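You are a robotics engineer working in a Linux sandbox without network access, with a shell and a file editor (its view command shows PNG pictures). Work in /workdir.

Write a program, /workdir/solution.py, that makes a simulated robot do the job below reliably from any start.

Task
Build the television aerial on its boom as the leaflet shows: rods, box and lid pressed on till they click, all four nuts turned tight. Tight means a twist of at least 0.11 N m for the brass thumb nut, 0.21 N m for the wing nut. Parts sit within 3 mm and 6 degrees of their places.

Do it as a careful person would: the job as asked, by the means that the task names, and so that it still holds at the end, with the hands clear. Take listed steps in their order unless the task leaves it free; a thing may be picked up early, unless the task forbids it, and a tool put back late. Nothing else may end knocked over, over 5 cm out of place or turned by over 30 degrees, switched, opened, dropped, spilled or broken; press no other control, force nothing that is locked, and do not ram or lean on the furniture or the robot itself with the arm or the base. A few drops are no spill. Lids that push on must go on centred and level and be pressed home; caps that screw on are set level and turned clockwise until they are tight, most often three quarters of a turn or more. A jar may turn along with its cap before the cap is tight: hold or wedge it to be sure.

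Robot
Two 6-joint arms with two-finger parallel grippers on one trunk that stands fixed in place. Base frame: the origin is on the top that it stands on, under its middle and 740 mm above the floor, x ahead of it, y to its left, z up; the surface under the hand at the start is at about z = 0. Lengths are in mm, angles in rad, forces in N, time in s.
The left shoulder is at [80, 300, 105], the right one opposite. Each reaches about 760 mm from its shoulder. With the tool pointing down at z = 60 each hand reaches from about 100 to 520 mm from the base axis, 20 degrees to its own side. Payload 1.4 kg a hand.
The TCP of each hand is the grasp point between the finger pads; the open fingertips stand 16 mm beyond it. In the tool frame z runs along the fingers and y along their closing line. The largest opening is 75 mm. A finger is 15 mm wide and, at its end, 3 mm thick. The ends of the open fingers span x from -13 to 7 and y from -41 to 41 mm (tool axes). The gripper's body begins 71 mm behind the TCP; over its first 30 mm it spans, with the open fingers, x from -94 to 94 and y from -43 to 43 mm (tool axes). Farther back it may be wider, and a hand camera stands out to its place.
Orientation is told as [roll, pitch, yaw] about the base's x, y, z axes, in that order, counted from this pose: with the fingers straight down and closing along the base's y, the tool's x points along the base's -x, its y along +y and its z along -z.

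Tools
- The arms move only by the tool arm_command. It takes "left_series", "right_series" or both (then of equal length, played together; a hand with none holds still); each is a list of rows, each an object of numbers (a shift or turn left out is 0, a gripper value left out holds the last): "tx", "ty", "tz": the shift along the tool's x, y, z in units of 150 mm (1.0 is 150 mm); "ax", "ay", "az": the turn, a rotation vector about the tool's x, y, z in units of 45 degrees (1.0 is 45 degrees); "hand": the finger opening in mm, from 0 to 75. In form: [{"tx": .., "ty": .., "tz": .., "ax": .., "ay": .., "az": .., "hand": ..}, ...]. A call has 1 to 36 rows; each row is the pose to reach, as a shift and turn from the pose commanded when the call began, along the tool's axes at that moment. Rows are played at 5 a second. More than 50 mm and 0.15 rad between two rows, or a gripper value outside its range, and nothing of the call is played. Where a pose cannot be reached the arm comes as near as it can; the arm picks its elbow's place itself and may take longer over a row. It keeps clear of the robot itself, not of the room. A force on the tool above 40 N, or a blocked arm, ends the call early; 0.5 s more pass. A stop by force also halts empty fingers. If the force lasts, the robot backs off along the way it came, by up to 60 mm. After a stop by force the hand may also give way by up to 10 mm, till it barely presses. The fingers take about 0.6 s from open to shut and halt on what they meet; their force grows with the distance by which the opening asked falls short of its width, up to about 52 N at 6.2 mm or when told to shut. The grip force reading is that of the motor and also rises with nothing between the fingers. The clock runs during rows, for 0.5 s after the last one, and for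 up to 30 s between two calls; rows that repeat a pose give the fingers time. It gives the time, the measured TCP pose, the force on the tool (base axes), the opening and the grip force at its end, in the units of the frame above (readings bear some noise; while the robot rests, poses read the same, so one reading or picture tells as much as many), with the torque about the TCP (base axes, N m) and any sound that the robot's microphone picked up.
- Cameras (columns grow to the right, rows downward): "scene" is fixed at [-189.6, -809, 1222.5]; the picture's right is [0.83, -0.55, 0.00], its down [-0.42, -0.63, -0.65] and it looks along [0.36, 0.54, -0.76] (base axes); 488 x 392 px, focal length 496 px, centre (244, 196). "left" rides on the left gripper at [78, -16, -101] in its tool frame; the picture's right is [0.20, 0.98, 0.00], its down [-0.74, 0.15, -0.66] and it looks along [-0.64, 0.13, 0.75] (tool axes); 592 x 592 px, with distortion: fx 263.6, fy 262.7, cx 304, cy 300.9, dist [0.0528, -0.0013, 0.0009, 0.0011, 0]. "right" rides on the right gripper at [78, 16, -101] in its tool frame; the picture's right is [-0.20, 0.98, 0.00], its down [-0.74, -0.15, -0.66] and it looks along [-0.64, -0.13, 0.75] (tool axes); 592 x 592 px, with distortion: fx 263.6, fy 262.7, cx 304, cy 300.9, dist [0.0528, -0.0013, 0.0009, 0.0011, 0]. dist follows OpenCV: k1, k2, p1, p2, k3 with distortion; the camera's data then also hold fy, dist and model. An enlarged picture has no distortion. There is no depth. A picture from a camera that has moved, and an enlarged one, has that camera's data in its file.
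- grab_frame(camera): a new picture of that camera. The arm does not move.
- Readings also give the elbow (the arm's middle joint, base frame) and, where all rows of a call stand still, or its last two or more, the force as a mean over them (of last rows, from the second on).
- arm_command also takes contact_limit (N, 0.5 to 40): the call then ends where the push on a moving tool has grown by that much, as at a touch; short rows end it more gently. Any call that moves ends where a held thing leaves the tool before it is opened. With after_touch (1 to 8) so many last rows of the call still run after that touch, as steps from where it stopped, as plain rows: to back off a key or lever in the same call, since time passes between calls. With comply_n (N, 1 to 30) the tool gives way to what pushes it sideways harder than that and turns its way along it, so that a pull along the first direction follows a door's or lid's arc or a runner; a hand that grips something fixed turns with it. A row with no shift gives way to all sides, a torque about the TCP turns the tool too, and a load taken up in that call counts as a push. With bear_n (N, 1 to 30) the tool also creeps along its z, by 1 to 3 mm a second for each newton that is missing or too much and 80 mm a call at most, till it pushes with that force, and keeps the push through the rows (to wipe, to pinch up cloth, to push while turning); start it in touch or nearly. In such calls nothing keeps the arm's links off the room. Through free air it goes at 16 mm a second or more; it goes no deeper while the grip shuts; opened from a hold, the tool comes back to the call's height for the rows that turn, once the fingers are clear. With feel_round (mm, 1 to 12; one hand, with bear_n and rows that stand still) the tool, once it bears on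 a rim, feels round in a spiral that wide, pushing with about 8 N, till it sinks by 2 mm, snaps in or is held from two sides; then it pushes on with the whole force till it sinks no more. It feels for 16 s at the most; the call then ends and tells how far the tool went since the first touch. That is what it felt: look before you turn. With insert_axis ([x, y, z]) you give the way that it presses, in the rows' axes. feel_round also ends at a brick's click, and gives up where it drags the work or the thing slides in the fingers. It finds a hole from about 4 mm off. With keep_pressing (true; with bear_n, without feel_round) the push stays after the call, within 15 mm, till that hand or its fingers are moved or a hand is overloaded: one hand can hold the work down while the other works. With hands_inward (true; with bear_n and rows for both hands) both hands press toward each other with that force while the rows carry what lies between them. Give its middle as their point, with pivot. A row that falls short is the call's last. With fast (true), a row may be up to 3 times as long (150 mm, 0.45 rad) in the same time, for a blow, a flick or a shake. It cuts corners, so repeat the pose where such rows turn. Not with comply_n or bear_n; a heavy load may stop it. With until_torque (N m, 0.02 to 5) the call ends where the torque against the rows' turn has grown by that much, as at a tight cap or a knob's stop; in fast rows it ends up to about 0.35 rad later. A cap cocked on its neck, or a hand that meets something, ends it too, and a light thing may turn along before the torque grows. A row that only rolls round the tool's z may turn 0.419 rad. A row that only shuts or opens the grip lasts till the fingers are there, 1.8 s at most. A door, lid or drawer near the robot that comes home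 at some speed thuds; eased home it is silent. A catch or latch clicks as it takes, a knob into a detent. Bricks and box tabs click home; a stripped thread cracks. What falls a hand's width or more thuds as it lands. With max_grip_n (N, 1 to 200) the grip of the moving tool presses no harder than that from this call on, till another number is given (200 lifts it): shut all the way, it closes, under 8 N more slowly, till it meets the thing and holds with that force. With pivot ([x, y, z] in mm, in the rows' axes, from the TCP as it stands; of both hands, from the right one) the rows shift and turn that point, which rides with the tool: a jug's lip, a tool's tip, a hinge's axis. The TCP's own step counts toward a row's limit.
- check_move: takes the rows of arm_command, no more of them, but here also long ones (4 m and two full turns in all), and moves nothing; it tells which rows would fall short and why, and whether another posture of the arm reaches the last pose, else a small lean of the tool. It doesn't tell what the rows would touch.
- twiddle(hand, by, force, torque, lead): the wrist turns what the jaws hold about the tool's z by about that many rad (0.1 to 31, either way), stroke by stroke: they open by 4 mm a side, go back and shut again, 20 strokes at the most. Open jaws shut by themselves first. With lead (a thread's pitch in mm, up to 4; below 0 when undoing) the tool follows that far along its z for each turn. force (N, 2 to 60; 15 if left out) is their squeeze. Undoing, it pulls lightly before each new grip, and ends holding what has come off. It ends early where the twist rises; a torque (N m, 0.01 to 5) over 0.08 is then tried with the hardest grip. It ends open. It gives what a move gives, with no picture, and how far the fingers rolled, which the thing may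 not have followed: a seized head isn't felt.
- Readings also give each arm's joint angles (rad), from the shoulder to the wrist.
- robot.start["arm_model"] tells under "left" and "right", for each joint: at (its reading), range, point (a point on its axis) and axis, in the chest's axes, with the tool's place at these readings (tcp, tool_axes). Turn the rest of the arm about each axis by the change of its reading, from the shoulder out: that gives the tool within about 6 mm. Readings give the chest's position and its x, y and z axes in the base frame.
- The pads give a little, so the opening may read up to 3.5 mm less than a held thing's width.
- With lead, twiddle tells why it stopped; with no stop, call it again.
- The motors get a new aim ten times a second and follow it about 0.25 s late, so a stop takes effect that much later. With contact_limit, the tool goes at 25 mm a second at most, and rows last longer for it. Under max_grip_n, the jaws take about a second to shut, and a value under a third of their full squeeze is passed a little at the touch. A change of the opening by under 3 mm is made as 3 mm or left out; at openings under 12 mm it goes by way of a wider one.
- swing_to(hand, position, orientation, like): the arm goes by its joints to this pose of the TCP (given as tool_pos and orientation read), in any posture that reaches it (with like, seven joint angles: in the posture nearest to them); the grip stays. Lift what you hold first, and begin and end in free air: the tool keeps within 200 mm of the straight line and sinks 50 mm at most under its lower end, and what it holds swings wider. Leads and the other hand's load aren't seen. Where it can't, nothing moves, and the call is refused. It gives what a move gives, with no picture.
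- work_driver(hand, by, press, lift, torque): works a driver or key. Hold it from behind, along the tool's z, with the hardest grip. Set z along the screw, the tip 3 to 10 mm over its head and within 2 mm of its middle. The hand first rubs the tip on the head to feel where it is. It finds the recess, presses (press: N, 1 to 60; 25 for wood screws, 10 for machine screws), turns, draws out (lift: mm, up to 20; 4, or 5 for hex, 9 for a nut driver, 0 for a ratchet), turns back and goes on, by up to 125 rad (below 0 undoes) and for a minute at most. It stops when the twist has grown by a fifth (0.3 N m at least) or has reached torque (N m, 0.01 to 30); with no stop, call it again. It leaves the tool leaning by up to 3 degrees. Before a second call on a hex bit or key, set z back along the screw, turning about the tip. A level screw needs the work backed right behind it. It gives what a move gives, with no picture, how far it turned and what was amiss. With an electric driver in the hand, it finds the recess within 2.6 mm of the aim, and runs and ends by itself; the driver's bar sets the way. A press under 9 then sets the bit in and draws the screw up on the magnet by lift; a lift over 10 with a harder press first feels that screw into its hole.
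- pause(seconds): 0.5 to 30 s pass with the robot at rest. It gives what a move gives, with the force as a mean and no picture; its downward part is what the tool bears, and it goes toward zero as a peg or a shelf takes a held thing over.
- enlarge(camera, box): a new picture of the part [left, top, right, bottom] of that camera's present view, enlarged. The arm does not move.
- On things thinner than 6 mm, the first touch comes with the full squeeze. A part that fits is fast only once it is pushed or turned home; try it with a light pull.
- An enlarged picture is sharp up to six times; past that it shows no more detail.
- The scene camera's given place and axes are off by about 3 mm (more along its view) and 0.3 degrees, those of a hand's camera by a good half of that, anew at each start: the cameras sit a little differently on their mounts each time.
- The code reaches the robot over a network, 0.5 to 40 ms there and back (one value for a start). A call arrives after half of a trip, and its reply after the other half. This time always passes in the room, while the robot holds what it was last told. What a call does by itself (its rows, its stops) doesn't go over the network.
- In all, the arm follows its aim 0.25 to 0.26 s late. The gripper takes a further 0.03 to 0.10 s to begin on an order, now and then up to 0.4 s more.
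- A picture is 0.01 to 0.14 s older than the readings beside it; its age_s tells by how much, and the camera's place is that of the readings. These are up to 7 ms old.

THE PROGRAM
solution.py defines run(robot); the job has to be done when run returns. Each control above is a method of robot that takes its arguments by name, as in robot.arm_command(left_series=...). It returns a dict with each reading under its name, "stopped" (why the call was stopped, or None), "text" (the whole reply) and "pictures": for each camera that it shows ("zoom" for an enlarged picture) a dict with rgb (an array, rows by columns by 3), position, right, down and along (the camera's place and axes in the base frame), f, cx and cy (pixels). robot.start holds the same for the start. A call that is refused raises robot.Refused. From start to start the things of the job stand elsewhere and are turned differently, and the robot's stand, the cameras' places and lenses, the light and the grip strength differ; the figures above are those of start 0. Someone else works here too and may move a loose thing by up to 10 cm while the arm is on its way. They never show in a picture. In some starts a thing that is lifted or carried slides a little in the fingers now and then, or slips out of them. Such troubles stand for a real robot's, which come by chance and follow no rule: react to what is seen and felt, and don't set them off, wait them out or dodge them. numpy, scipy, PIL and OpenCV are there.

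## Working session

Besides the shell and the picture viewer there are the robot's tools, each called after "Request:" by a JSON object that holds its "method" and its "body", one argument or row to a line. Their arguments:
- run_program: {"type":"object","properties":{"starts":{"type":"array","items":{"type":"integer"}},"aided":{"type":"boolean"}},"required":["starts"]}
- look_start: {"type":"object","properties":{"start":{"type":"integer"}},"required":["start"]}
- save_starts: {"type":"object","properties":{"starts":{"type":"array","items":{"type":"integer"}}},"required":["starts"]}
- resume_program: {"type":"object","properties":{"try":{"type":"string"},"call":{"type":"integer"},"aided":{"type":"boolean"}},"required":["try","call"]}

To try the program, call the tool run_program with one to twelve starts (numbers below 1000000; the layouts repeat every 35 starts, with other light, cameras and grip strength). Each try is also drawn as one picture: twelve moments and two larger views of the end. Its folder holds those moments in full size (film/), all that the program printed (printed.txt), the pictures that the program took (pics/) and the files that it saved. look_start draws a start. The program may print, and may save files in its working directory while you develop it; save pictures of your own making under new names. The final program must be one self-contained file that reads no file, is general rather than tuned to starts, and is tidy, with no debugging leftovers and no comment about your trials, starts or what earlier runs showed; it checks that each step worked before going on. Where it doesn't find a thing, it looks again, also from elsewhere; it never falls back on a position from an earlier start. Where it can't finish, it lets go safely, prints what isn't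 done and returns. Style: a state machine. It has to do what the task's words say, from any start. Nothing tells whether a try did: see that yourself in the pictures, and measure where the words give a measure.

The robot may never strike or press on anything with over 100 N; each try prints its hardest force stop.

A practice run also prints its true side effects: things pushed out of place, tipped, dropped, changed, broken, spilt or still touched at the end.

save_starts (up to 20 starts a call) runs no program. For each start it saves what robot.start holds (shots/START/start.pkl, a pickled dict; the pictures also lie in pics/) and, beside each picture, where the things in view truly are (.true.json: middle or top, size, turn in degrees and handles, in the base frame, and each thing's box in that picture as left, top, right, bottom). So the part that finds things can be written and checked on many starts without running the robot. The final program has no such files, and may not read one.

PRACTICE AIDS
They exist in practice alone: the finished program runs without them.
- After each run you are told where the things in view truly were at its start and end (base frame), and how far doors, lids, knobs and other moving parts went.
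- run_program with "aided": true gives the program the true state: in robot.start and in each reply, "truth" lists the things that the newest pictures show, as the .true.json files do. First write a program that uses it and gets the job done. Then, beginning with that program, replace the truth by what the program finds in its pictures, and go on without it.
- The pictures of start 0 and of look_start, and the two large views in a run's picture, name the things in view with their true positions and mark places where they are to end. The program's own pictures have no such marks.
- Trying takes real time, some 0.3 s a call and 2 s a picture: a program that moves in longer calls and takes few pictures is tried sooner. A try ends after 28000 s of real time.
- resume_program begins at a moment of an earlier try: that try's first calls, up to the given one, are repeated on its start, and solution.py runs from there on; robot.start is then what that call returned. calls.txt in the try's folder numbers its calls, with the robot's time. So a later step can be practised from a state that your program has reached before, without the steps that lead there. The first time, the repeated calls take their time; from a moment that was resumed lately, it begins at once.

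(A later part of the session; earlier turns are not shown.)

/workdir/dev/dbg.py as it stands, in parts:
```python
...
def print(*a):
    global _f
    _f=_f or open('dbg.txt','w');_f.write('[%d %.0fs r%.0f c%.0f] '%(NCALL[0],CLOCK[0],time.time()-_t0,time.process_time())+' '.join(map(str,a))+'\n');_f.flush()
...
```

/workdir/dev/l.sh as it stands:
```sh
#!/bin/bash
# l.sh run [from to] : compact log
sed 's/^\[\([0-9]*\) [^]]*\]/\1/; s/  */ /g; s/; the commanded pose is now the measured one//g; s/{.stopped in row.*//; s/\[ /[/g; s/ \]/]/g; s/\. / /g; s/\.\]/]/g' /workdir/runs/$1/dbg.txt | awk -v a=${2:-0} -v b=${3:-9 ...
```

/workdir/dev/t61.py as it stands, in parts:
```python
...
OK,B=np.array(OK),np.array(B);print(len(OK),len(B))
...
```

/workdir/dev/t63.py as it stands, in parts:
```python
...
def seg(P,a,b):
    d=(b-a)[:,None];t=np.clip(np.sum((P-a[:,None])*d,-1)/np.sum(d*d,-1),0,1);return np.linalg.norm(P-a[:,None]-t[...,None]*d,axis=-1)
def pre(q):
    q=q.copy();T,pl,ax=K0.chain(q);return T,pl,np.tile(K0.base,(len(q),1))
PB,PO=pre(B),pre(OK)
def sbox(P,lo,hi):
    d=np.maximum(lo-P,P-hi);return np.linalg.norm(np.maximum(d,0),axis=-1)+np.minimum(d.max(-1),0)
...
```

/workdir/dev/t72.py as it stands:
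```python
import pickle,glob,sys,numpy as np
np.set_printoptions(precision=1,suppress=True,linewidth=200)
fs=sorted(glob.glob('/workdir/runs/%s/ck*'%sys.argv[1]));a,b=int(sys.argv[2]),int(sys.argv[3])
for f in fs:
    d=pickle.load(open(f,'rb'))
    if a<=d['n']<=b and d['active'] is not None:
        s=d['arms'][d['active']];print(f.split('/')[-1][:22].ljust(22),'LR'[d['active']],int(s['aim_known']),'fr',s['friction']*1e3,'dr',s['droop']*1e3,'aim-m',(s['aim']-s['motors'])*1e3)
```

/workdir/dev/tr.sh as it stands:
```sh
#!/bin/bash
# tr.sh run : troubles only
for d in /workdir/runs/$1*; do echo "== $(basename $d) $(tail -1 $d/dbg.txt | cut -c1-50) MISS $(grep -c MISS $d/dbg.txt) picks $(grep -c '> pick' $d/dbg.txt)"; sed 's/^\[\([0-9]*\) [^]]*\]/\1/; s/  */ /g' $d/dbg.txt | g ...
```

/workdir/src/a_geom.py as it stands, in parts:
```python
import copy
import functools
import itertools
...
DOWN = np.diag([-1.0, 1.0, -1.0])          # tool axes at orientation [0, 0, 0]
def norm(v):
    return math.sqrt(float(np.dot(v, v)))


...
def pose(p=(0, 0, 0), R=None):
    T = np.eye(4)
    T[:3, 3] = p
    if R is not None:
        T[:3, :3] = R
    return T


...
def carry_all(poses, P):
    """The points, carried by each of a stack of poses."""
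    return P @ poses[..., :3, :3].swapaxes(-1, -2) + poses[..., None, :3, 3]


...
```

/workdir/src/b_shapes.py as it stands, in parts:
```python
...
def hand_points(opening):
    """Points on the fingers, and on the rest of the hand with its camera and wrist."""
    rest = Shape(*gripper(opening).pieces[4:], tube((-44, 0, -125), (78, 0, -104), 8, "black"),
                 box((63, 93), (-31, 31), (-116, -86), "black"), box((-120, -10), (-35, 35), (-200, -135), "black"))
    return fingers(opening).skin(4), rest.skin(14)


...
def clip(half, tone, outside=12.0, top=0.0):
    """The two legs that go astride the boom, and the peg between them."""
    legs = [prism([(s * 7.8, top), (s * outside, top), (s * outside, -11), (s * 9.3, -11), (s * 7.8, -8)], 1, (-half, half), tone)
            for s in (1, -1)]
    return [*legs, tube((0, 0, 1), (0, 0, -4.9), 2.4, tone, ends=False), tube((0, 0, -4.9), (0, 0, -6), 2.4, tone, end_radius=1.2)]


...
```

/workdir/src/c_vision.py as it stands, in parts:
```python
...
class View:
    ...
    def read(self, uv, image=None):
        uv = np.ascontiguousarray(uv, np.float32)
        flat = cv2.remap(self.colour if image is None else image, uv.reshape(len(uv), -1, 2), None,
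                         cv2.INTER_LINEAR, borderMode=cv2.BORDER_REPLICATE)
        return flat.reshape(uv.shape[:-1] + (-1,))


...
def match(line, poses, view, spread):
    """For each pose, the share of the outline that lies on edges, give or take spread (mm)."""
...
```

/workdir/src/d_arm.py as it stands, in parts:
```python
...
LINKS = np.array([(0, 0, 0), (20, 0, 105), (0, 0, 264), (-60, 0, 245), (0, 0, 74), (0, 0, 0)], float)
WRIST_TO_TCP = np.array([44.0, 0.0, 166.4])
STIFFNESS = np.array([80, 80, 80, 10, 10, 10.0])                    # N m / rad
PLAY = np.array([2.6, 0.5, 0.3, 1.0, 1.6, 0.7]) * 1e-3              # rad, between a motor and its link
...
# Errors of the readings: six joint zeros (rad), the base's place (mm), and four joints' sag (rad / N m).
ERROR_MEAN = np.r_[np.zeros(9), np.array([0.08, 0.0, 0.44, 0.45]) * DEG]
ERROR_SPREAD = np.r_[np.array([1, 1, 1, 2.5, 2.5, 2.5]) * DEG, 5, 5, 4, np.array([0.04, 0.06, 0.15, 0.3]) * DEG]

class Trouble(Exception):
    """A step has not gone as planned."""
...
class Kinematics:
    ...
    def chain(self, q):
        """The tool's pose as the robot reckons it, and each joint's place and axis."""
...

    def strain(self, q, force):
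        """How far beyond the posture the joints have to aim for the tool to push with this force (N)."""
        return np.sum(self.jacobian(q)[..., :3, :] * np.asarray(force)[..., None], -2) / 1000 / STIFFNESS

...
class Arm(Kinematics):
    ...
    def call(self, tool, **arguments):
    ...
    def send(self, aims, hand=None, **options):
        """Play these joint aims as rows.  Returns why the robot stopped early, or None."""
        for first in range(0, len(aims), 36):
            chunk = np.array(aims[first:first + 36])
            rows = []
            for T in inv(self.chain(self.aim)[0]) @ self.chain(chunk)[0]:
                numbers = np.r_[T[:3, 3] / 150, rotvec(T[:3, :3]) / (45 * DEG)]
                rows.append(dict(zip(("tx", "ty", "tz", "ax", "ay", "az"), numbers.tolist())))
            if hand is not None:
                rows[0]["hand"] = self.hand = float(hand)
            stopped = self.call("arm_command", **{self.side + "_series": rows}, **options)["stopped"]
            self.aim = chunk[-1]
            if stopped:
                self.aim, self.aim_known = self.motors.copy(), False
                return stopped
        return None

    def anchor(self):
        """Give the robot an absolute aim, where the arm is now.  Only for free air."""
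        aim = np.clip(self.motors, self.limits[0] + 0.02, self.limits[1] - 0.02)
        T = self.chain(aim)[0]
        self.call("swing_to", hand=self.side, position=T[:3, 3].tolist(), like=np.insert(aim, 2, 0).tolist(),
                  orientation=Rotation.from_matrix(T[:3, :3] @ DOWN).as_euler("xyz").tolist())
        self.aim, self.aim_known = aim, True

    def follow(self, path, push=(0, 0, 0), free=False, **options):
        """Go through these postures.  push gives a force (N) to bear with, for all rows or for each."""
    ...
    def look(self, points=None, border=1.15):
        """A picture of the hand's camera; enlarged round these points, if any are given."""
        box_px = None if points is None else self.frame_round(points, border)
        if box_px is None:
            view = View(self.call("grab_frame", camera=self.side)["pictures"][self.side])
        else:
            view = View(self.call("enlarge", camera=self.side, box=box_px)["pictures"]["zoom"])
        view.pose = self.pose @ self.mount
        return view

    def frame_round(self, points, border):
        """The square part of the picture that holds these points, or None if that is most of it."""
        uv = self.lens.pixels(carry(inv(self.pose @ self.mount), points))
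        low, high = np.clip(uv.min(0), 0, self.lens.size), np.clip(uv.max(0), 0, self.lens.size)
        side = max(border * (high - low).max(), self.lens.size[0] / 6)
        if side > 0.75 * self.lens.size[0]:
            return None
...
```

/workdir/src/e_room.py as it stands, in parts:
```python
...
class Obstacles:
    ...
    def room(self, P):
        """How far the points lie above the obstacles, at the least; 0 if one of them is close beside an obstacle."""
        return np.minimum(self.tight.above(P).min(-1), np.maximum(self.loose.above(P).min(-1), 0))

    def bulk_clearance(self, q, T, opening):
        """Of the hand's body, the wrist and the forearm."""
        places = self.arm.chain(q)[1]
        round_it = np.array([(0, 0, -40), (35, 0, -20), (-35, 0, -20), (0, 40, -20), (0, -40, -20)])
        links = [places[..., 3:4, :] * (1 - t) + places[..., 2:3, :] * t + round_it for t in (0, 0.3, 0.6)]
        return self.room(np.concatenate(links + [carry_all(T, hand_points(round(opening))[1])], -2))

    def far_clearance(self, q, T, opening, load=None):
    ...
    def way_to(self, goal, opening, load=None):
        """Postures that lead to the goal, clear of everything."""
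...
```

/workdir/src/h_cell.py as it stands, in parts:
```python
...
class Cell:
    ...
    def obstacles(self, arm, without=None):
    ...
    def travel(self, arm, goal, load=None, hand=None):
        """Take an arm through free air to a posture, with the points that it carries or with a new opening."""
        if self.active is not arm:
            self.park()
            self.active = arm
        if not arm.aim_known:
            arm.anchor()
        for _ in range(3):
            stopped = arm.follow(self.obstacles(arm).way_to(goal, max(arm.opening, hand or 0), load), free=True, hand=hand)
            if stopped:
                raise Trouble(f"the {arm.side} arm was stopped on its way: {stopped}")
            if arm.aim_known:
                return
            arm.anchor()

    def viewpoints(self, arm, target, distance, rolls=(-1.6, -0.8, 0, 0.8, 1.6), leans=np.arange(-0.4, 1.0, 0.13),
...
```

```bash
cd /workdir && W=150 dev/l.sh 035_start14 2104 2258 | grep -v "notice\|hold.follow" | head -50; python dev/t72.py 035_start14 2100 2516 | cut -c1-160; sed -n '2225,2232p' runs/035_start14/calls.txt | cut -c1-200
```

```text
2104 true T[175, -45, 14] -60 0
2104 > choose rod
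2104 chain rod [170 -45 16] tilt 0 cost 0.00 right w 16 z [0 0 -1] M
2104 > approach rod
2106 refind rod 0.85 moved [4.55 0.23 2.32 -0.05 0.16 -0.69] vs rest [2.32 -0.05 0.16]
2106 > pick rod
2109 settled [0.27 0.45 0.19] -> [0.27 0.45 0.19 -0.14 -0.11 0.21] calls 0 F [-2.1 -2.5 -0.1]
2112 held rod True [0.81, 0.8] G [0.7 -0.1 -2.6 -0.4 0.7 0.1] gap 15.1
2112 > fit rod
2115 look 0.83 [0.7 0 -2.6 -0.3 0.7 0.1] guide 0.74 [-2.3 2.1 -0.5] off [6.8 -1 29.2 0.4 -0.4 -0.7] T[336, 1, 63] -91 1
2117 look 0.7 [0.7 -0.1 -2.4 -0.3 0.3 0.3] guide 0.69 [1.5 -1.4 -0.5] off [-3 5.7 16.5 0 0.3 0.5] T[327, 7, 50] -89 0
2121 look 0.7 [0.8 -0 -2.4 -0.2 0 0.3] guide 0.67 [-0.4 -1.1 -0.6] off [-1.2 -2.6 14.6 -2.1 0.4 0.6] T[328, -1, 49] -89 2
2128 look 0.75 [0.9 -0 -2.4 -0.2 -0.3 0] guide 0.69 [0.5 -0.4 -0.6] off [-1.4 -1.6 14 -1.8 0.6 -0.5] T[328, 0, 48] -90 2
2137 look 0.7 [0.8 -0 -2.3 -0.1 -0.1 0.3] guide 0.68 [-0.2 -0.7 -0.7] off [0.1 -0.3 14.4 -1.6 0.2 -0.2] T[330, 1, 48] -90 2
2139 look 0.71 [0.8 -0.1 -2.4 -0.4 -0.1 -0.1] guide 0.7 [-0.2 -1 -0.7] off [0.6 0.4 9.3 -2.6 0.8 -0.6] T[330, 2, 43] -90 2
2139 MISS [-0.3 0.6] (1, 1)
2148 look 0.71 [0.8 -0.1 -2.4 -0.4 0 -0.1] guide 0.7 [0.5 -0.5 -2] off [0.6 0.6 13.5 -2.2 0.4 -0.6] T[331, 2, 46] -90 2
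2152 look 0.72 [0.9 0 -2.4 -0.1 -0.2 0.2] guide 0.7 [0.8 -0.1 -1.9] off [0.5 -0 13.8 -1.8 0.5 0.3] T[331, 2, 46] -90 2
2154 look 0.7 [0.9 -0 -2.4 -0.2 -0.2 -0.1] guide 0.54 [0.8 -0.6 -1.9] off [0.9 1.4 11.4 -2.4 1.2 -0] T[332, 3, 44] -90 2
2154 MISS [1.4 1.2] (1, 1)
2163 look 0.72 [0.9 -0 -2.5 -0.4 -0.1 -0.2] guide 0.65 [0.6 0 -1] off [2.3 1.9 11.6 -2.2 0.8 -0.1] T[333, 4, 45] -90 2
2172 look 0.67 [1.1 -0 -2.5 -0.2 -0.6 0.3] guide 0.65 [-0.8 -0.5 -1] off [-2.9 -4.1 12.5 -3.5 2.6 0.3] T[327, -3, 46] -90 4
2174 look 0.75 [1 0 -2.3 -0 -0.9 -0] guide 0.63 [-1 1.5 -0.9] off [3.3 -3.2 14.2 -0.3 0.4 -0.9] T[334, -2, 47] -91 1
2183 look 0.67 [0.9 -0.1 -2.4 -0.4 -0.3 -0.3] guide 0.61 [-0.1 1.7 -0.8] off [-2.1 -0.8 15 0.4 1.1 -0.2] T[329, 1, 48] -90 1
2192 look 0.71 [0.8 -0 -2.3 -0.2 -0.1 -0.2] guide 0.7 [-1.1 0.8 -0.8] off [0.2 -2 14.1 -0.1 0.5 -0.1] T[330, 0, 47] -90 0
2202 look 0.71 [0.8 -0 -2.3 -0.4 -0.1 -0.2] guide 0.68 [-0.3 1 -0.7] off [0.1 -0.7 9.8 -0.7 1.3 -0] T[331, 1, 43] -90 1
2202 MISS [-0.4 -0.6] (1, 1)
2211 look 0.75 [0.9 0 -2.3 -0.1 -0.4 -0.1] guide 0.61 [0 0.5 -1.4] off [0.6 0.2 11.6 -0.2 1.4 0] T[331, 2, 44] -90 0
2213 look 0.7 [0.8 -0.1 -2.4 -0.4 -0 -0.3] guide 0.63 [0.3 0.9 -1.4] off [1.7 1.2 12.6 -0.5 0.9 -0.2] T[332, 3, 45] -90 1
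2213 MISS [2.9 0.9] (1, 1)
2222 look 0.69 [0.7 -0.2 -2.4 -0.9 0.3 -1.6] guide 0.58 [-1.2 0.8 0.6] off [4.1 2 13.8 -0.7 0.3 -1.5] T[334, 4, 49] -90 0
2231 look 0.68 [0.7 -0.2 -2.4 -0.6 0.3 -0.1] guide 0.55 [-2.1 -0.6 0.5] off [-12.1 -10.6 17.7 -3.1 4.2 1.4] T[317, -9, 53] -88 5
2233 look 0.72 [0.8 -0 -2.3 -0.2 0 0.1] guide 0.62 [-1.4 0.5 0.5] off [0.3 -1.2 14.3 0 0.6 0.4] T[330, 0, 49] -90 0
2242 look 0.7 [0.7 -0.1 -2.2 -0.2 0 0.2] guide 0.72 [-0.6 1.2 0.4] off [0.3 -1 15.1 0.2 0.3 0.4] T[330, 1, 49] -90 0
2250 look 0.71 [0.8 -0 -2.2 -0.1 -0.2 0.2] guide 0.58 [-1.1 1.2 0.4] off [0.1 -1.7 14.4 0.1 0.7 0.4] T[330, 0, 49] -90 0
ck2104_choose_rod.pkl  R 1 fr [16.2 11.8 12.   7.8  6.   7.7] dr [-7.7  9.7 -5.8  1.5 -0.2  1. ] aim-m [10.7 -9.1 13.8  4.9  4.9 -4.1]
ck2112_fit_rod.pkl     R 1 fr [16.4 11.2 10.4  7.7  6.6  6.9] dr [-7.9 10.2 -7.5  1.6 -0.8  0.2] aim-m [ 11.3 -17.3  15.8   0.4   2.4   1.1]
ck2516_recover_rod.pkl R 1 fr [16.4  9.9 10.4  7.7  6.6  6.9] dr [-7.9 11.5 -7.5  1.6 -0.8  0.2] aim-m [ 12.5 -22.   59.8 -27.6   3.4   0.5]
2225 3558.3 s arm_command
2226 3559.1 s arm_command
2227 3559.8 s arm_command
2228 3560.5 s arm_command
2229 3561.2 s arm_command
2230 3561.9 s arm_command
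2231 3562.0 s enlarge
2232 3563.9 s arm_command
```

```bash
cd /workdir && python - <<'EOF'
import re,glob
for d in sorted(glob.glob('/workdir/runs/035*')):
    prev=None;big=[]
    for l in open(d+'/dbg.txt'):
        m=re.match(r'\[(\d+) (\d+)s r(\d+) c(\d+)\] (.*)',l)
        if m:
            c=int(m[4])
            if prev and c-prev[0]>12: big.append((m[1],c-prev[0],prev[1][:28].strip(),m[5][:22].strip()))
            prev=(c,m[5])
    print(d[-7:],prev[0],len(big),big[:3])
EOF
dev/tr.sh 035 40 | grep -v "^==" | tr '|' '\n' | sed 's/^x[0-9]* //; s/^[0-9]* //' | sort | uniq -c | sort -rn | head -30
```

```text
_start1 222 1 [('102', 35, '> survey', 'board [391.9 127.')]
start14 244 1 [('102', 38, '> survey', 'board [470.3 163.')]
start16 169 1 [('97', 33, '> survey', 'board [517.1  27.')]
start17 129 1 [('105', 47, '> survey', 'board [188.3 -97.')]
start19 150 1 [('105', 47, '> survey', 'board [230.3  40.')]
_start2 255 2 [('112', 47, '> survey', 'board [627.1 408.'), ('1873', 41, 'chain rod [ 688. -173.', '> approach rod')]
_start3 195 2 [('103', 34, '> survey', 'board [457.  369.'), ('630', 13, 'notice +rod[417 159   7] 0', 'notice +unknown thin')]
_start4 1374 13 [('126', 43, '> survey', 'board [412.9 -21.'), ('305', 109, 'chain wing nut [ 348. -158', '> approach wing nut'), ('315', 107, 'chain wing nut [ 350. -160', '> approach wing nut')]
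_start5 247 1 [('111', 43, '> survey', 'board [163.1 -84.')]
_start7 175 1 [('105', 31, '> survey', 'board [659.2 347.')]
_start8 213 1 [('100', 46, '> survey', 'board [466.3 -56.')]
_start9 314 3 [('111', 36, '> survey', 'board [489.3 100.'), ('111', 32, 'chain clamp block [685. 57', '> approach clamp block'), ('121', 44, 'chain clamp block [626. 57', '> approach clamp block')]
     12 
      7 pick: fingers met something at rod
      6 pick: arm_command was refused: row 1 steps farther than a row can
      5 pick: rod is no longer under hand
      4 pick: fingers did not shut on rod
      3 release: a pose is out of reach
      3 put_down: left arm was stopped on its way:  held thing left tool
      3 approach: there is no clear way
      2 pick: fingers did not shut on clamp block
      2 ! arm_command  held thing left tool
      1 screw: fingers did not shut on wing nut
      1 put_down: swing_to was refused: it found no way there
      1 put_down: right arm was stopped on its way:  held thing left tool
      1 put_back: swing_to was refused: it found no way there
      1 press: box base has not clicked
      1 pick: fingers met something at strap
      1 pick: fingers met something at clamp block
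      1 pick: fingers met something at box base
      1 pick: fingers met something at board
      1 pick: fingers did not shut on wing nut
      1 pick: fingers did not shut on reflector
      1 pick: a move with clamp block was stopped:  held thing left tool
      1 pick: a move with board was stopped:  held thing left tool
      1 fit: rod does not go on
      1 fit: reflector has slid too far in hand
      1 fit: left arm was stopped on its way:  held thing left tool
      1 fit: box base does not go on
      1 finish: swing_to was refused: it found no way there
      1 approach: right arm was stopped on its way:  arm was blocked (arm near robot's body)
```

```bash
cd /workdir && W=130 dev/l.sh 035_start4 290 420 | grep -v "hold.follow\|notice" | head -48; grep -B3 "met something at the [rscb]" runs/035_start{1,2,4,8,14,16,19}/dbg.txt | grep "settled\|met some" | sed 's/runs.035_//; s/dbg.txt.//; s/ [0-9]*s r[0-9]* c[0-9]*//; s/  */ /g' | grep -B1 "met some" | grep -v "^--" | cut -c1-130 | grep settled
```

```text
290 settled [-1.78 1.47 0.29] -> [0.5 -0.88 0.08 -0.78 -0.45 0.06] calls 6 F [1.3 0.7 -0.7]
293 held wing nut True [0.41, 0.86] G [-1.5 0.7 -0.2 -4.3 -1.1 -16.3] gap 29.7
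293 > put_down wing nut
293 dest ([106.0, -122.0, 9.0], 109)
294 ! arm_command stopped in row 2 (right hand): the held thing left the tool 
294 put_down: the right arm was stopped on its way: stopped in row 2 (right hand): the held thing left the tool
294 > recover wing nut
297 > look_round wing nut
305 > choose wing nut
305 chain wing nut [348 -158 9] tilt 85 cost inf
305 > approach wing nut
307 refind wing nut 0.7 moved [1.14 -2.38 -3 -5.17 -1.17 -0.47] vs rest [-3.83 -23.26 27.55]
307 > drag wing nut
311 > look_round wing nut
315 > choose wing nut
315 chain wing nut [493 -217 5] tilt 109 cost inf
315 chain wing nut [350 -160 10] tilt 96 cost inf
315 > approach wing nut
317 refind wing nut 0.64 moved [-0.78 1.16 -3.11 -18.79 5.35 -0.08] vs rest [-1.24 -27.9 21.83]
317 > choose wing nut
317 chain wing nut [349 -158 9] tilt 76 cost 6.42 right w 30 z [-0.17 0.19 -0.97] 
317 > approach wing nut
319 refind wing nut 0.57 moved [0.85 -0.34 -0.54 -10.61 -1.94 -1.28] vs rest [-1.79 -37.36 21.62]
319 > drag wing nut
323 > look_round wing nut
325 > choose wing nut
325 chain wing nut [349 -164 8] tilt 83 cost 7.26 right w 30 z [-0.05 0.22 -0.97] 
325 > approach wing nut
327 refind wing nut 0.58 moved [2.4 1.34 1.65 -17.92 -10.86 -2.05] vs rest [-0.51 -34.41 20.22]
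327 > choose wing nut
327 chain wing nut [351 -162 11] tilt 69 cost 6.09 right w 30 z [0.11 0.17 -0.98] 
327 > approach wing nut
329 refind wing nut 0.47 moved [2.4 0.25 0.34 33.97 -20.47 -1.22] vs rest [-0.17 -0.22 0.13]
329 > look_round wing nut
331 > choose wing nut
331 chain wing nut [349 -162 8] tilt 86 cost inf
331 > approach wing nut
333 refind wing nut 0.45 moved [3.82 -0.35 1.3 13.46 -29.88 -7.98] vs rest [-0.07 -0.41 0.2]
333 > look_round wing nut
335 > choose wing nut
335 chain wing nut [350 -162 6] tilt 101 cost inf
335 > approach wing nut
337 refind wing nut 0.53 moved [3.94 -0.94 0.83 3.13 -12.04 -9.33] vs rest [-0.45 0.16 -0.09]
337 > look_round wing nut
341 > choose wing nut
341 chain wing nut [347 -165 10] tilt 86 cost inf
341 > approach wing nut
343 refind wing nut 0.74 moved [3.61 2.35 -4.58 -2.28 1.84 -3.55] vs rest [-4.07 -18.25 28.21]
start1/[1882] settled [-7. 4.03 7.44] -> [-22.66 5.87 10.73 3.39 5.86 -2.02] calls 24 F [-0.7 2.8 -1.9]
start1/[1931] settled [-3.98 1.96 1.74] -> [-16.69 0.21 2.14 1.28 5.07 -1.88] calls 24 F [ 0.5 -0.4 -2.4]
start1/[1989] settled [-5.82 3.19 7.23] -> [-19.61 4.8 10.84 2.82 4.99 -1.32] calls 24 F [ 0.1 0.3 -1.4]
start4/[145] settled [-2.01 -0.03 -4.41] -> [ 2.56 -1.45 4.2 -0.45 -0.76 0.09] calls 13 F [-5.1 3.8 -1.8]
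start4/[1020] settled [ 1.91 -2.55 3.69] -> [ 3.51 3.09 2.91 1.54 0.1 -0.23] calls 20 F [ 0.4 -1. 0.5]
start4/[2407] settled [-0.45 5.18 0.65] -> [-2. 1.31 -4.55 -0.98 1.45 -0.42] calls 14 F [-0.6 1.2 -0.3]
start19/[159] settled [ 1.26 -0.12 0.53] -> [-3.12 -0.57 -3.89 -0.41 0.99 -0.29] calls 11 F [-9.2 1.5 -1.4]
```

```bash
cd /workdir && export OMP_NUM_THREADS=1 OPENBLAS_NUM_THREADS=1; cat > dev/t73.py <<'EOF'
exec(open('/workdir/dev/t63.py').read().split("rng=")[0])
keep=PB[0][:,1,3]<475;B=B[keep];PB=pre(B)
for cam in([(100,0,-104),(85,-40,-104)],[(100,0,-104),(90,-35,-104)],[(98,8,-104),(88,-40,-104)]):
    pts=np.array(cam+[(-5,50,-62),(-5,-50,-62),(0,38,0),(0,-38,0)],float)
    def clear(x,S):
        T,pl,base=S;P=carry_all(T,pts)
        return np.minimum(np.minimum(sbox(P-base[:,None],np.array([-50,-x[1],-50]),x[:3]),seg(P,pl[:,1],pl[:,2])-x[3]),np.linalg.norm(P-pl[:,1:2],axis=-1)-x[4]).min(1)
    r=least_squares(lambda x:np.r_[clear(x,PB),np.minimum(clear(x,PO),0)],np.array([55.,120,75,40,65]),loss='soft_l1',f_scale=3)
    print(round(r.cost),r.x.round(),np.percentile(clear(r.x,PB),[5,25,50,75,90,95,99]),np.percentile(clear(r.x,PO),[.1,1,5]))
EOF
python dev/t73.py; cat dev/t47.py
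```

```text
18086 852
3011
20279 [ 52. 116.  68.  30.  57.] [-15.33  -3.13   3.24   8.27  12.15  18.15  29.95] [-38.62 -19.98  -4.63]
20005 [ 52. 116.  68.  29.  57.] [-14.26  -3.03   2.99   8.06  12.61  18.36  29.54] [-37.93 -17.91  -4.93]
20906 [ 51. 116.  67.  27.  56.] [-16.21  -3.45   3.35   8.96  12.29  16.37  29.96] [-38.75 -20.13  -5.03]
from t32 import *
for s in map(int,sys.argv[1:]):
    cell=layout(s);out=[];t0=time.time()
    for S in seats():
        k=S.kind;seat=S.pose(cell.boom)
        ps=[p for p in cell.parts if p.kind is k and not p.mounted]
        if not ps: cell.parts.append(Part(k,seat,mounted=True));continue
        p=min(ps,key=lambda p:norm(p.core-seat[:3,3]))
        ly=cell.lying_at(S)
        if ly: print(s,k.name,'lying at seat:',[(x.kind.name,x.core.round()) for x in ly])
        for it in range(4):
            t=time.time();c,h=Planner(cell,p,S).first_hold()
            if c<=5.5:
                if it: print('    then cost %.1f'%c)
                break
            t1=time.time();h,way=find_pull(cell,p)
            print(s,k.name,p.core.round(),'r%d'%min(norm(p.core[:2]-a.base[:2]) for a in cell.arms),'cost %.1f'%c,'pull',None if h is None else (way.round(),h.tool[:3,3].round(),h.tool[:3,2].round(2),round(h.cost,2)),'t %.1f %.1f'%(t1-t,time.time()-t1),flush=True)
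            if h is None: break
            p.pose=pose(way)@p.pose
        p.pose=seat;p.mounted=True
```

```bash
cd /workdir && cp -r src src_bak2 && python - <<'EOF'
import re
def sub(f,a,b,n=1):
    s=open('src/'+f).read();assert s.count(a)>=1,(f,a);assert n==0 or s.count(a)==n,(f,a,s.count(a));open('src/'+f,'w').write(s.replace(a,b))
# --- arm
sub('d_arm.py','np.array([0.08, 0.0, 0.44, 0.45])','np.array([0.04, 0.0, 0.40, 0.35])')
sub('d_arm.py','np.array([0.04, 0.06, 0.15, 0.3])','np.array([0.025, 0.04, 0.15, 0.3])')
sub('d_arm.py','''    def strain(self''','''    def own_clearance(self, q):
        """How far the hand and its camera are from the arm's own foot, shoulder and upper arm."""
        T, places, _ = self.chain(q)
        P = carry_all(T, HAND_CORNERS * (1, self.mirror, 1))
        foot = np.linalg.norm(np.maximum(np.abs(P - self.base) - (35, 100, 52), 0), axis=-1) - 24
        P, upper = P - places[..., 1:2, :], (places[..., 2:3, :] - places[..., 1:2, :]) / LINKS[2, 2]
        across = P - upper * np.maximum(np.sum(P * upper, -1, keepdims=True), 0)
        return np.min([foot, np.linalg.norm(P, axis=-1) - 65, np.linalg.norm(across, axis=-1) - 37], axis=(0, -1))

    def strain(self''')
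sub('d_arm.py','''STIFFNESS =''','''HAND_CORNERS = np.array([(100, 0, -104), (90, -35, -104), (-5, 50, -62), (-5, -50, -62), (0, 38, 0), (0, -38, 0)])
STIFFNESS =''')
sub('d_arm.py','''            stopped = self.call("arm_command", **{self.side + "_series": rows}, **options)["stopped"]
''','''            reply = self.call("arm_command", **{self.side + "_series": rows}, **options)
            stopped = reply["stopped"] or next((key for key in reply if "out of reach" in key), None)
''')
sub('d_arm.py','''        """Give the robot an absolute aim, where the arm is now.  Only for free air."""
        aim = np.clip(self.motors, self.limits[0] + 0.02, self.limits[1] - 0.02)
        T = self.chain(aim)[0]
        self.call("swing_to", hand=self.side, position=T[:3, 3].tolist(), like=np.insert(aim, 2, 0).tolist(),
                  orientation=Rotation.from_matrix(T[:3, :3] @ DOWN).as_euler("xyz").tolist())
        self.aim, self.aim_known = aim, True
''','''        """Give the robot an absolute aim where the arm is now, since the errors of rows add up.  Only for free air."""
        aim = np.clip(self.motors - self.droop, self.limits[0] + 0.02, self.limits[1] - 0.02)
        T = self.chain(aim)[0]
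        with contextlib.suppress(Trouble):
            self.call("swing_to", hand=self.side, position=T[:3, 3].tolist(), like=np.insert(aim, 2, 0).tolist(),
                      orientation=Rotation.from_matrix(T[:3, :3] @ DOWN).as_euler("xyz").tolist())
            self.aim, self.aim_known = aim, True
''')
sub('a_geom.py','import copy\n','import contextlib\nimport copy\n')
sub('d_arm.py','''        view.pose = self.pose @ self.mount
        return view
''','''        view.pose = self.pose @ self.mount
        view.height_doubt = self.height_doubt
        return view

    @property
    def height_doubt(self):
        """By how much the hand's height may be misjudged: the farther the arm is stretched, the more."""
        return max(1.3, (norm((self.pose[:3, 3] - self.base)[:2]) - 280) / 75)
''')
# --- room
sub('e_room.py','''        return self.room(np.concatenate(links + [carry_all(T, hand_points(round(opening))[1])], -2))
''','''        points = np.concatenate(links + [carry_all(T, hand_points(round(opening))[1])], -2)
        return np.minimum(self.room(points), self.arm.own_clearance(q))
''')
sub('h_cell.py','''        if not arm.aim_known:
            arm.anchor()
        for _ in range(3):
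            stopped = arm.follow(self.obstacles(arm).way_to(goal, max(arm.opening, hand or 0), load), free=True, hand=hand)
            if stopped:
                raise Trouble(f"the {arm.side} arm was stopped on its way: {stopped}")
            if arm.aim_known:
                return
            arm.anchor()
''','''        for _ in range(3):
            arm.anchor()
            stopped = arm.follow(self.obstacles(arm).way_to(goal, max(arm.opening, hand or 0), load), free=True, hand=hand)
            if stopped:
                raise Trouble(f"the {arm.side} arm was stopped on its way: {stopped}")
            if arm.aim_known:
                return
''')
EOF
sed -n '1,75p' src/c_vision.py; cat dev/t32.py | head -40
```

```text
# ---------------------------------------------------------------------------
# Pictures, and fitting a shape's edges to them
# ---------------------------------------------------------------------------

class View:
    """One picture, with its lens and the pose of its camera in the base frame."""

    def __init__(self, picture):
        self.rgb = np.asarray(picture["rgb"], np.uint8)
        self.size = np.array(self.rgb.shape[1::-1])
        self.f = np.array([picture["f"], picture.get("fy", picture["f"])])
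        self.centre = np.array([picture["cx"], picture["cy"]]) - 0.5
        self.dist = np.array(picture.get("dist", np.zeros(5)), float)
        axes = np.array([picture["right"], picture["down"], picture["along"]]).T
        self.pose = pose(picture["position"], Rotation.from_matrix(axes).as_matrix())
        smooth = np.log(cv2.GaussianBlur(self.rgb.astype(np.float32), (0, 0), 0.9) + 14)
        self.colour = cv2.transform(smooth, np.float32([[.3, .5, .2], [1, -1, 0], [.5, .5, -1]]))

    def pixels(self, C):
        """Pixels of points given in the camera's frame."""
        k1, k2, p1, p2, _ = self.dist
        depth = np.maximum(C[..., 2], 1.0)
        x, y = C[..., 0] / depth, C[..., 1] / depth
        r2 = np.minimum(x * x + y * y, 6.0)
        k = 1 + r2 * (k1 + k2 * r2)
        return np.stack([x * k + 2 * p1 * x * y + p2 * (r2 + 2 * x * x),
                         y * k + 2 * p2 * x * y + p1 * (r2 + 2 * y * y)], -1) * self.f + self.centre

    def project(self, P):
        return self.pixels(carry(inv(self.pose), P))

    def rays(self, uv):
        """Directions in the base frame of the given pixels."""
        uv = np.asarray(uv, float)
        C = np.concatenate([(uv - self.centre) / self.f, np.ones(uv.shape[:-1] + (1,))], -1)
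        for _ in range(8):
            C[..., :2] += 0.85 * (uv - self.pixels(C)) / self.f
        return C @ self.pose[:3, :3].T

    def inside(self, uv, border=0):
        return np.all((uv >= border) & (uv <= self.size - 1 - border), axis=-1)

    @functools.lru_cache(8)
    def padded_field(self, shrink):
        return np.pad(self.edge_field(shrink), ((32, 33), (32, 33), (0, 0)))

    @functools.lru_cache(2)
    def edge_field(self, shrink):
        """Cosine and sine of twice the gradient's angle, faded out where there is no clear edge."""
        small = cv2.resize(self.colour, None, fx=shrink, fy=shrink, interpolation=cv2.INTER_AREA)
        gx, gy = cv2.Sobel(small, cv2.CV_32F, 1, 0) / 8, cv2.Sobel(small, cv2.CV_32F, 0, 1) / 8
        xx, xy, yy = (gx * gx).sum(2), (gx * gy).sum(2), (gy * gy).sum(2)
        return cv2.GaussianBlur(np.dstack([xx - yy, 2 * xy]) / (xx + yy + 0.03 ** 2)[..., None], (0, 0), 0.8)

    def sharpness(self):
        return np.linalg.norm(np.hypot(cv2.Sobel(self.colour, -1, 1, 0), cv2.Sobel(self.colour, -1, 0, 1)), axis=2) / 8

    def ground(self, uv, z):
        """Where the lines of sight of these pixels come down to a height."""
        rays = self.rays(uv)
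        return self.pose[:3, 3] + rays * ((z - self.pose[2, 3]) / np.minimum(rays[..., 2:], -0.05))

    def cover(self, solids):
        """Which pixels show any of these convex solids."""
        mask = np.zeros(self.size[::-1], np.uint8)
        for points in solids:
            C = carry(inv(self.pose), points)
            if len(C) <= 8:
                C = np.linspace(C[:, None], C[None], 12).reshape(-1, 3)
            C = C[C[:, 2] > np.maximum(0.4 * np.hypot(C[:, 0], C[:, 1]), 15)]
            if len(C):
                cv2.fillConvexPoly(mask, cv2.convexHull(np.rint(self.pixels(C) * 4).astype(np.int32)), 1, shift=2)
        return mask

import time;t=time.time()
from env import *
print(time.time()-t)
class R: pass
rng=np.random.default_rng(int(os.environ.get('SEED',0)))
OFF={BLOCK:90,STRAP:90,WING_NUT:0}
def layout(s):
    th={}
    for f in glob.glob(f'/workdir/shots/{s}/pics/*.true.json'):
        d=json.load(open(f))
        for t in (d if isinstance(d,list) else d['things']): th[t['name'],tuple(t['centre'])]=t
    rb=R();rb.start=pickle.load(open(f"/workdir/shots/{s}/start.pkl",'rb'))
    cell=Cell(rb);cell.surveyed=True;sv=View(rb.start['pictures']['scene'])
    x,y,_=boom_stripe([sv],np.arange(150,520,2.0),np.arange(-900,900,4.0))
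    cell.boom=shift(330,round(y/20)*20,0);cell.leaflet=shift(585,scan_table(LEAFLET,sv,(520,650),(-550,550),6)[0][1,3],0)
    for t in th.values():
        k=NAMES.get(t['name'])
        if k:
            rest=k.rests[1] if t['tilt']>45 else k.rests[0]
            cell.parts.append(Part(k,shift(*t['centre'][:2],0)@turn(Z,(t['yaw']+OFF.get(k,90)+180*rng.integers(2))*DEG)@rest))
    return cell
if __name__=='__main__':
  for s in map(int,sys.argv[1:]):
    cell=layout(s);out=[];t0=time.time()
    for S in seats():
        k=S.kind;seat=S.pose(cell.boom)
        ps=[p for p in cell.parts if p.kind is k and not p.mounted]
        if not ps: cell.parts.append(Part(k,seat,mounted=True));continue
        p=min(ps,key=lambda p:norm(p.core-seat[:3,3]));t=time.time()
        pl=Planner(cell,p,S);h=pl.first_hold();c,_,places=pl.chain(pl.row({cell.arms.index(h.arm)*len(pl.grasps)+pl.grasps.index(h.grasp):h})+pl.own) if h else (np.inf,0,0)
        r=min(norm(p.core[:2]-a.base[:2]) for a in cell.arms)
        out.append('%s r%d:%.1f/%d%s%s'%(k.name[-5:],r,c,len(places or ()),'' if h is None or h.cost<1 else '*',' NOLAST' if not np.isfinite(pl.last).any() else ''))
        p.pose=seat;p.mounted=True
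    print(s,cell.boom[1,3],'%.0fs'%(time.time()-t0),' | '.join(out),flush=True)
```

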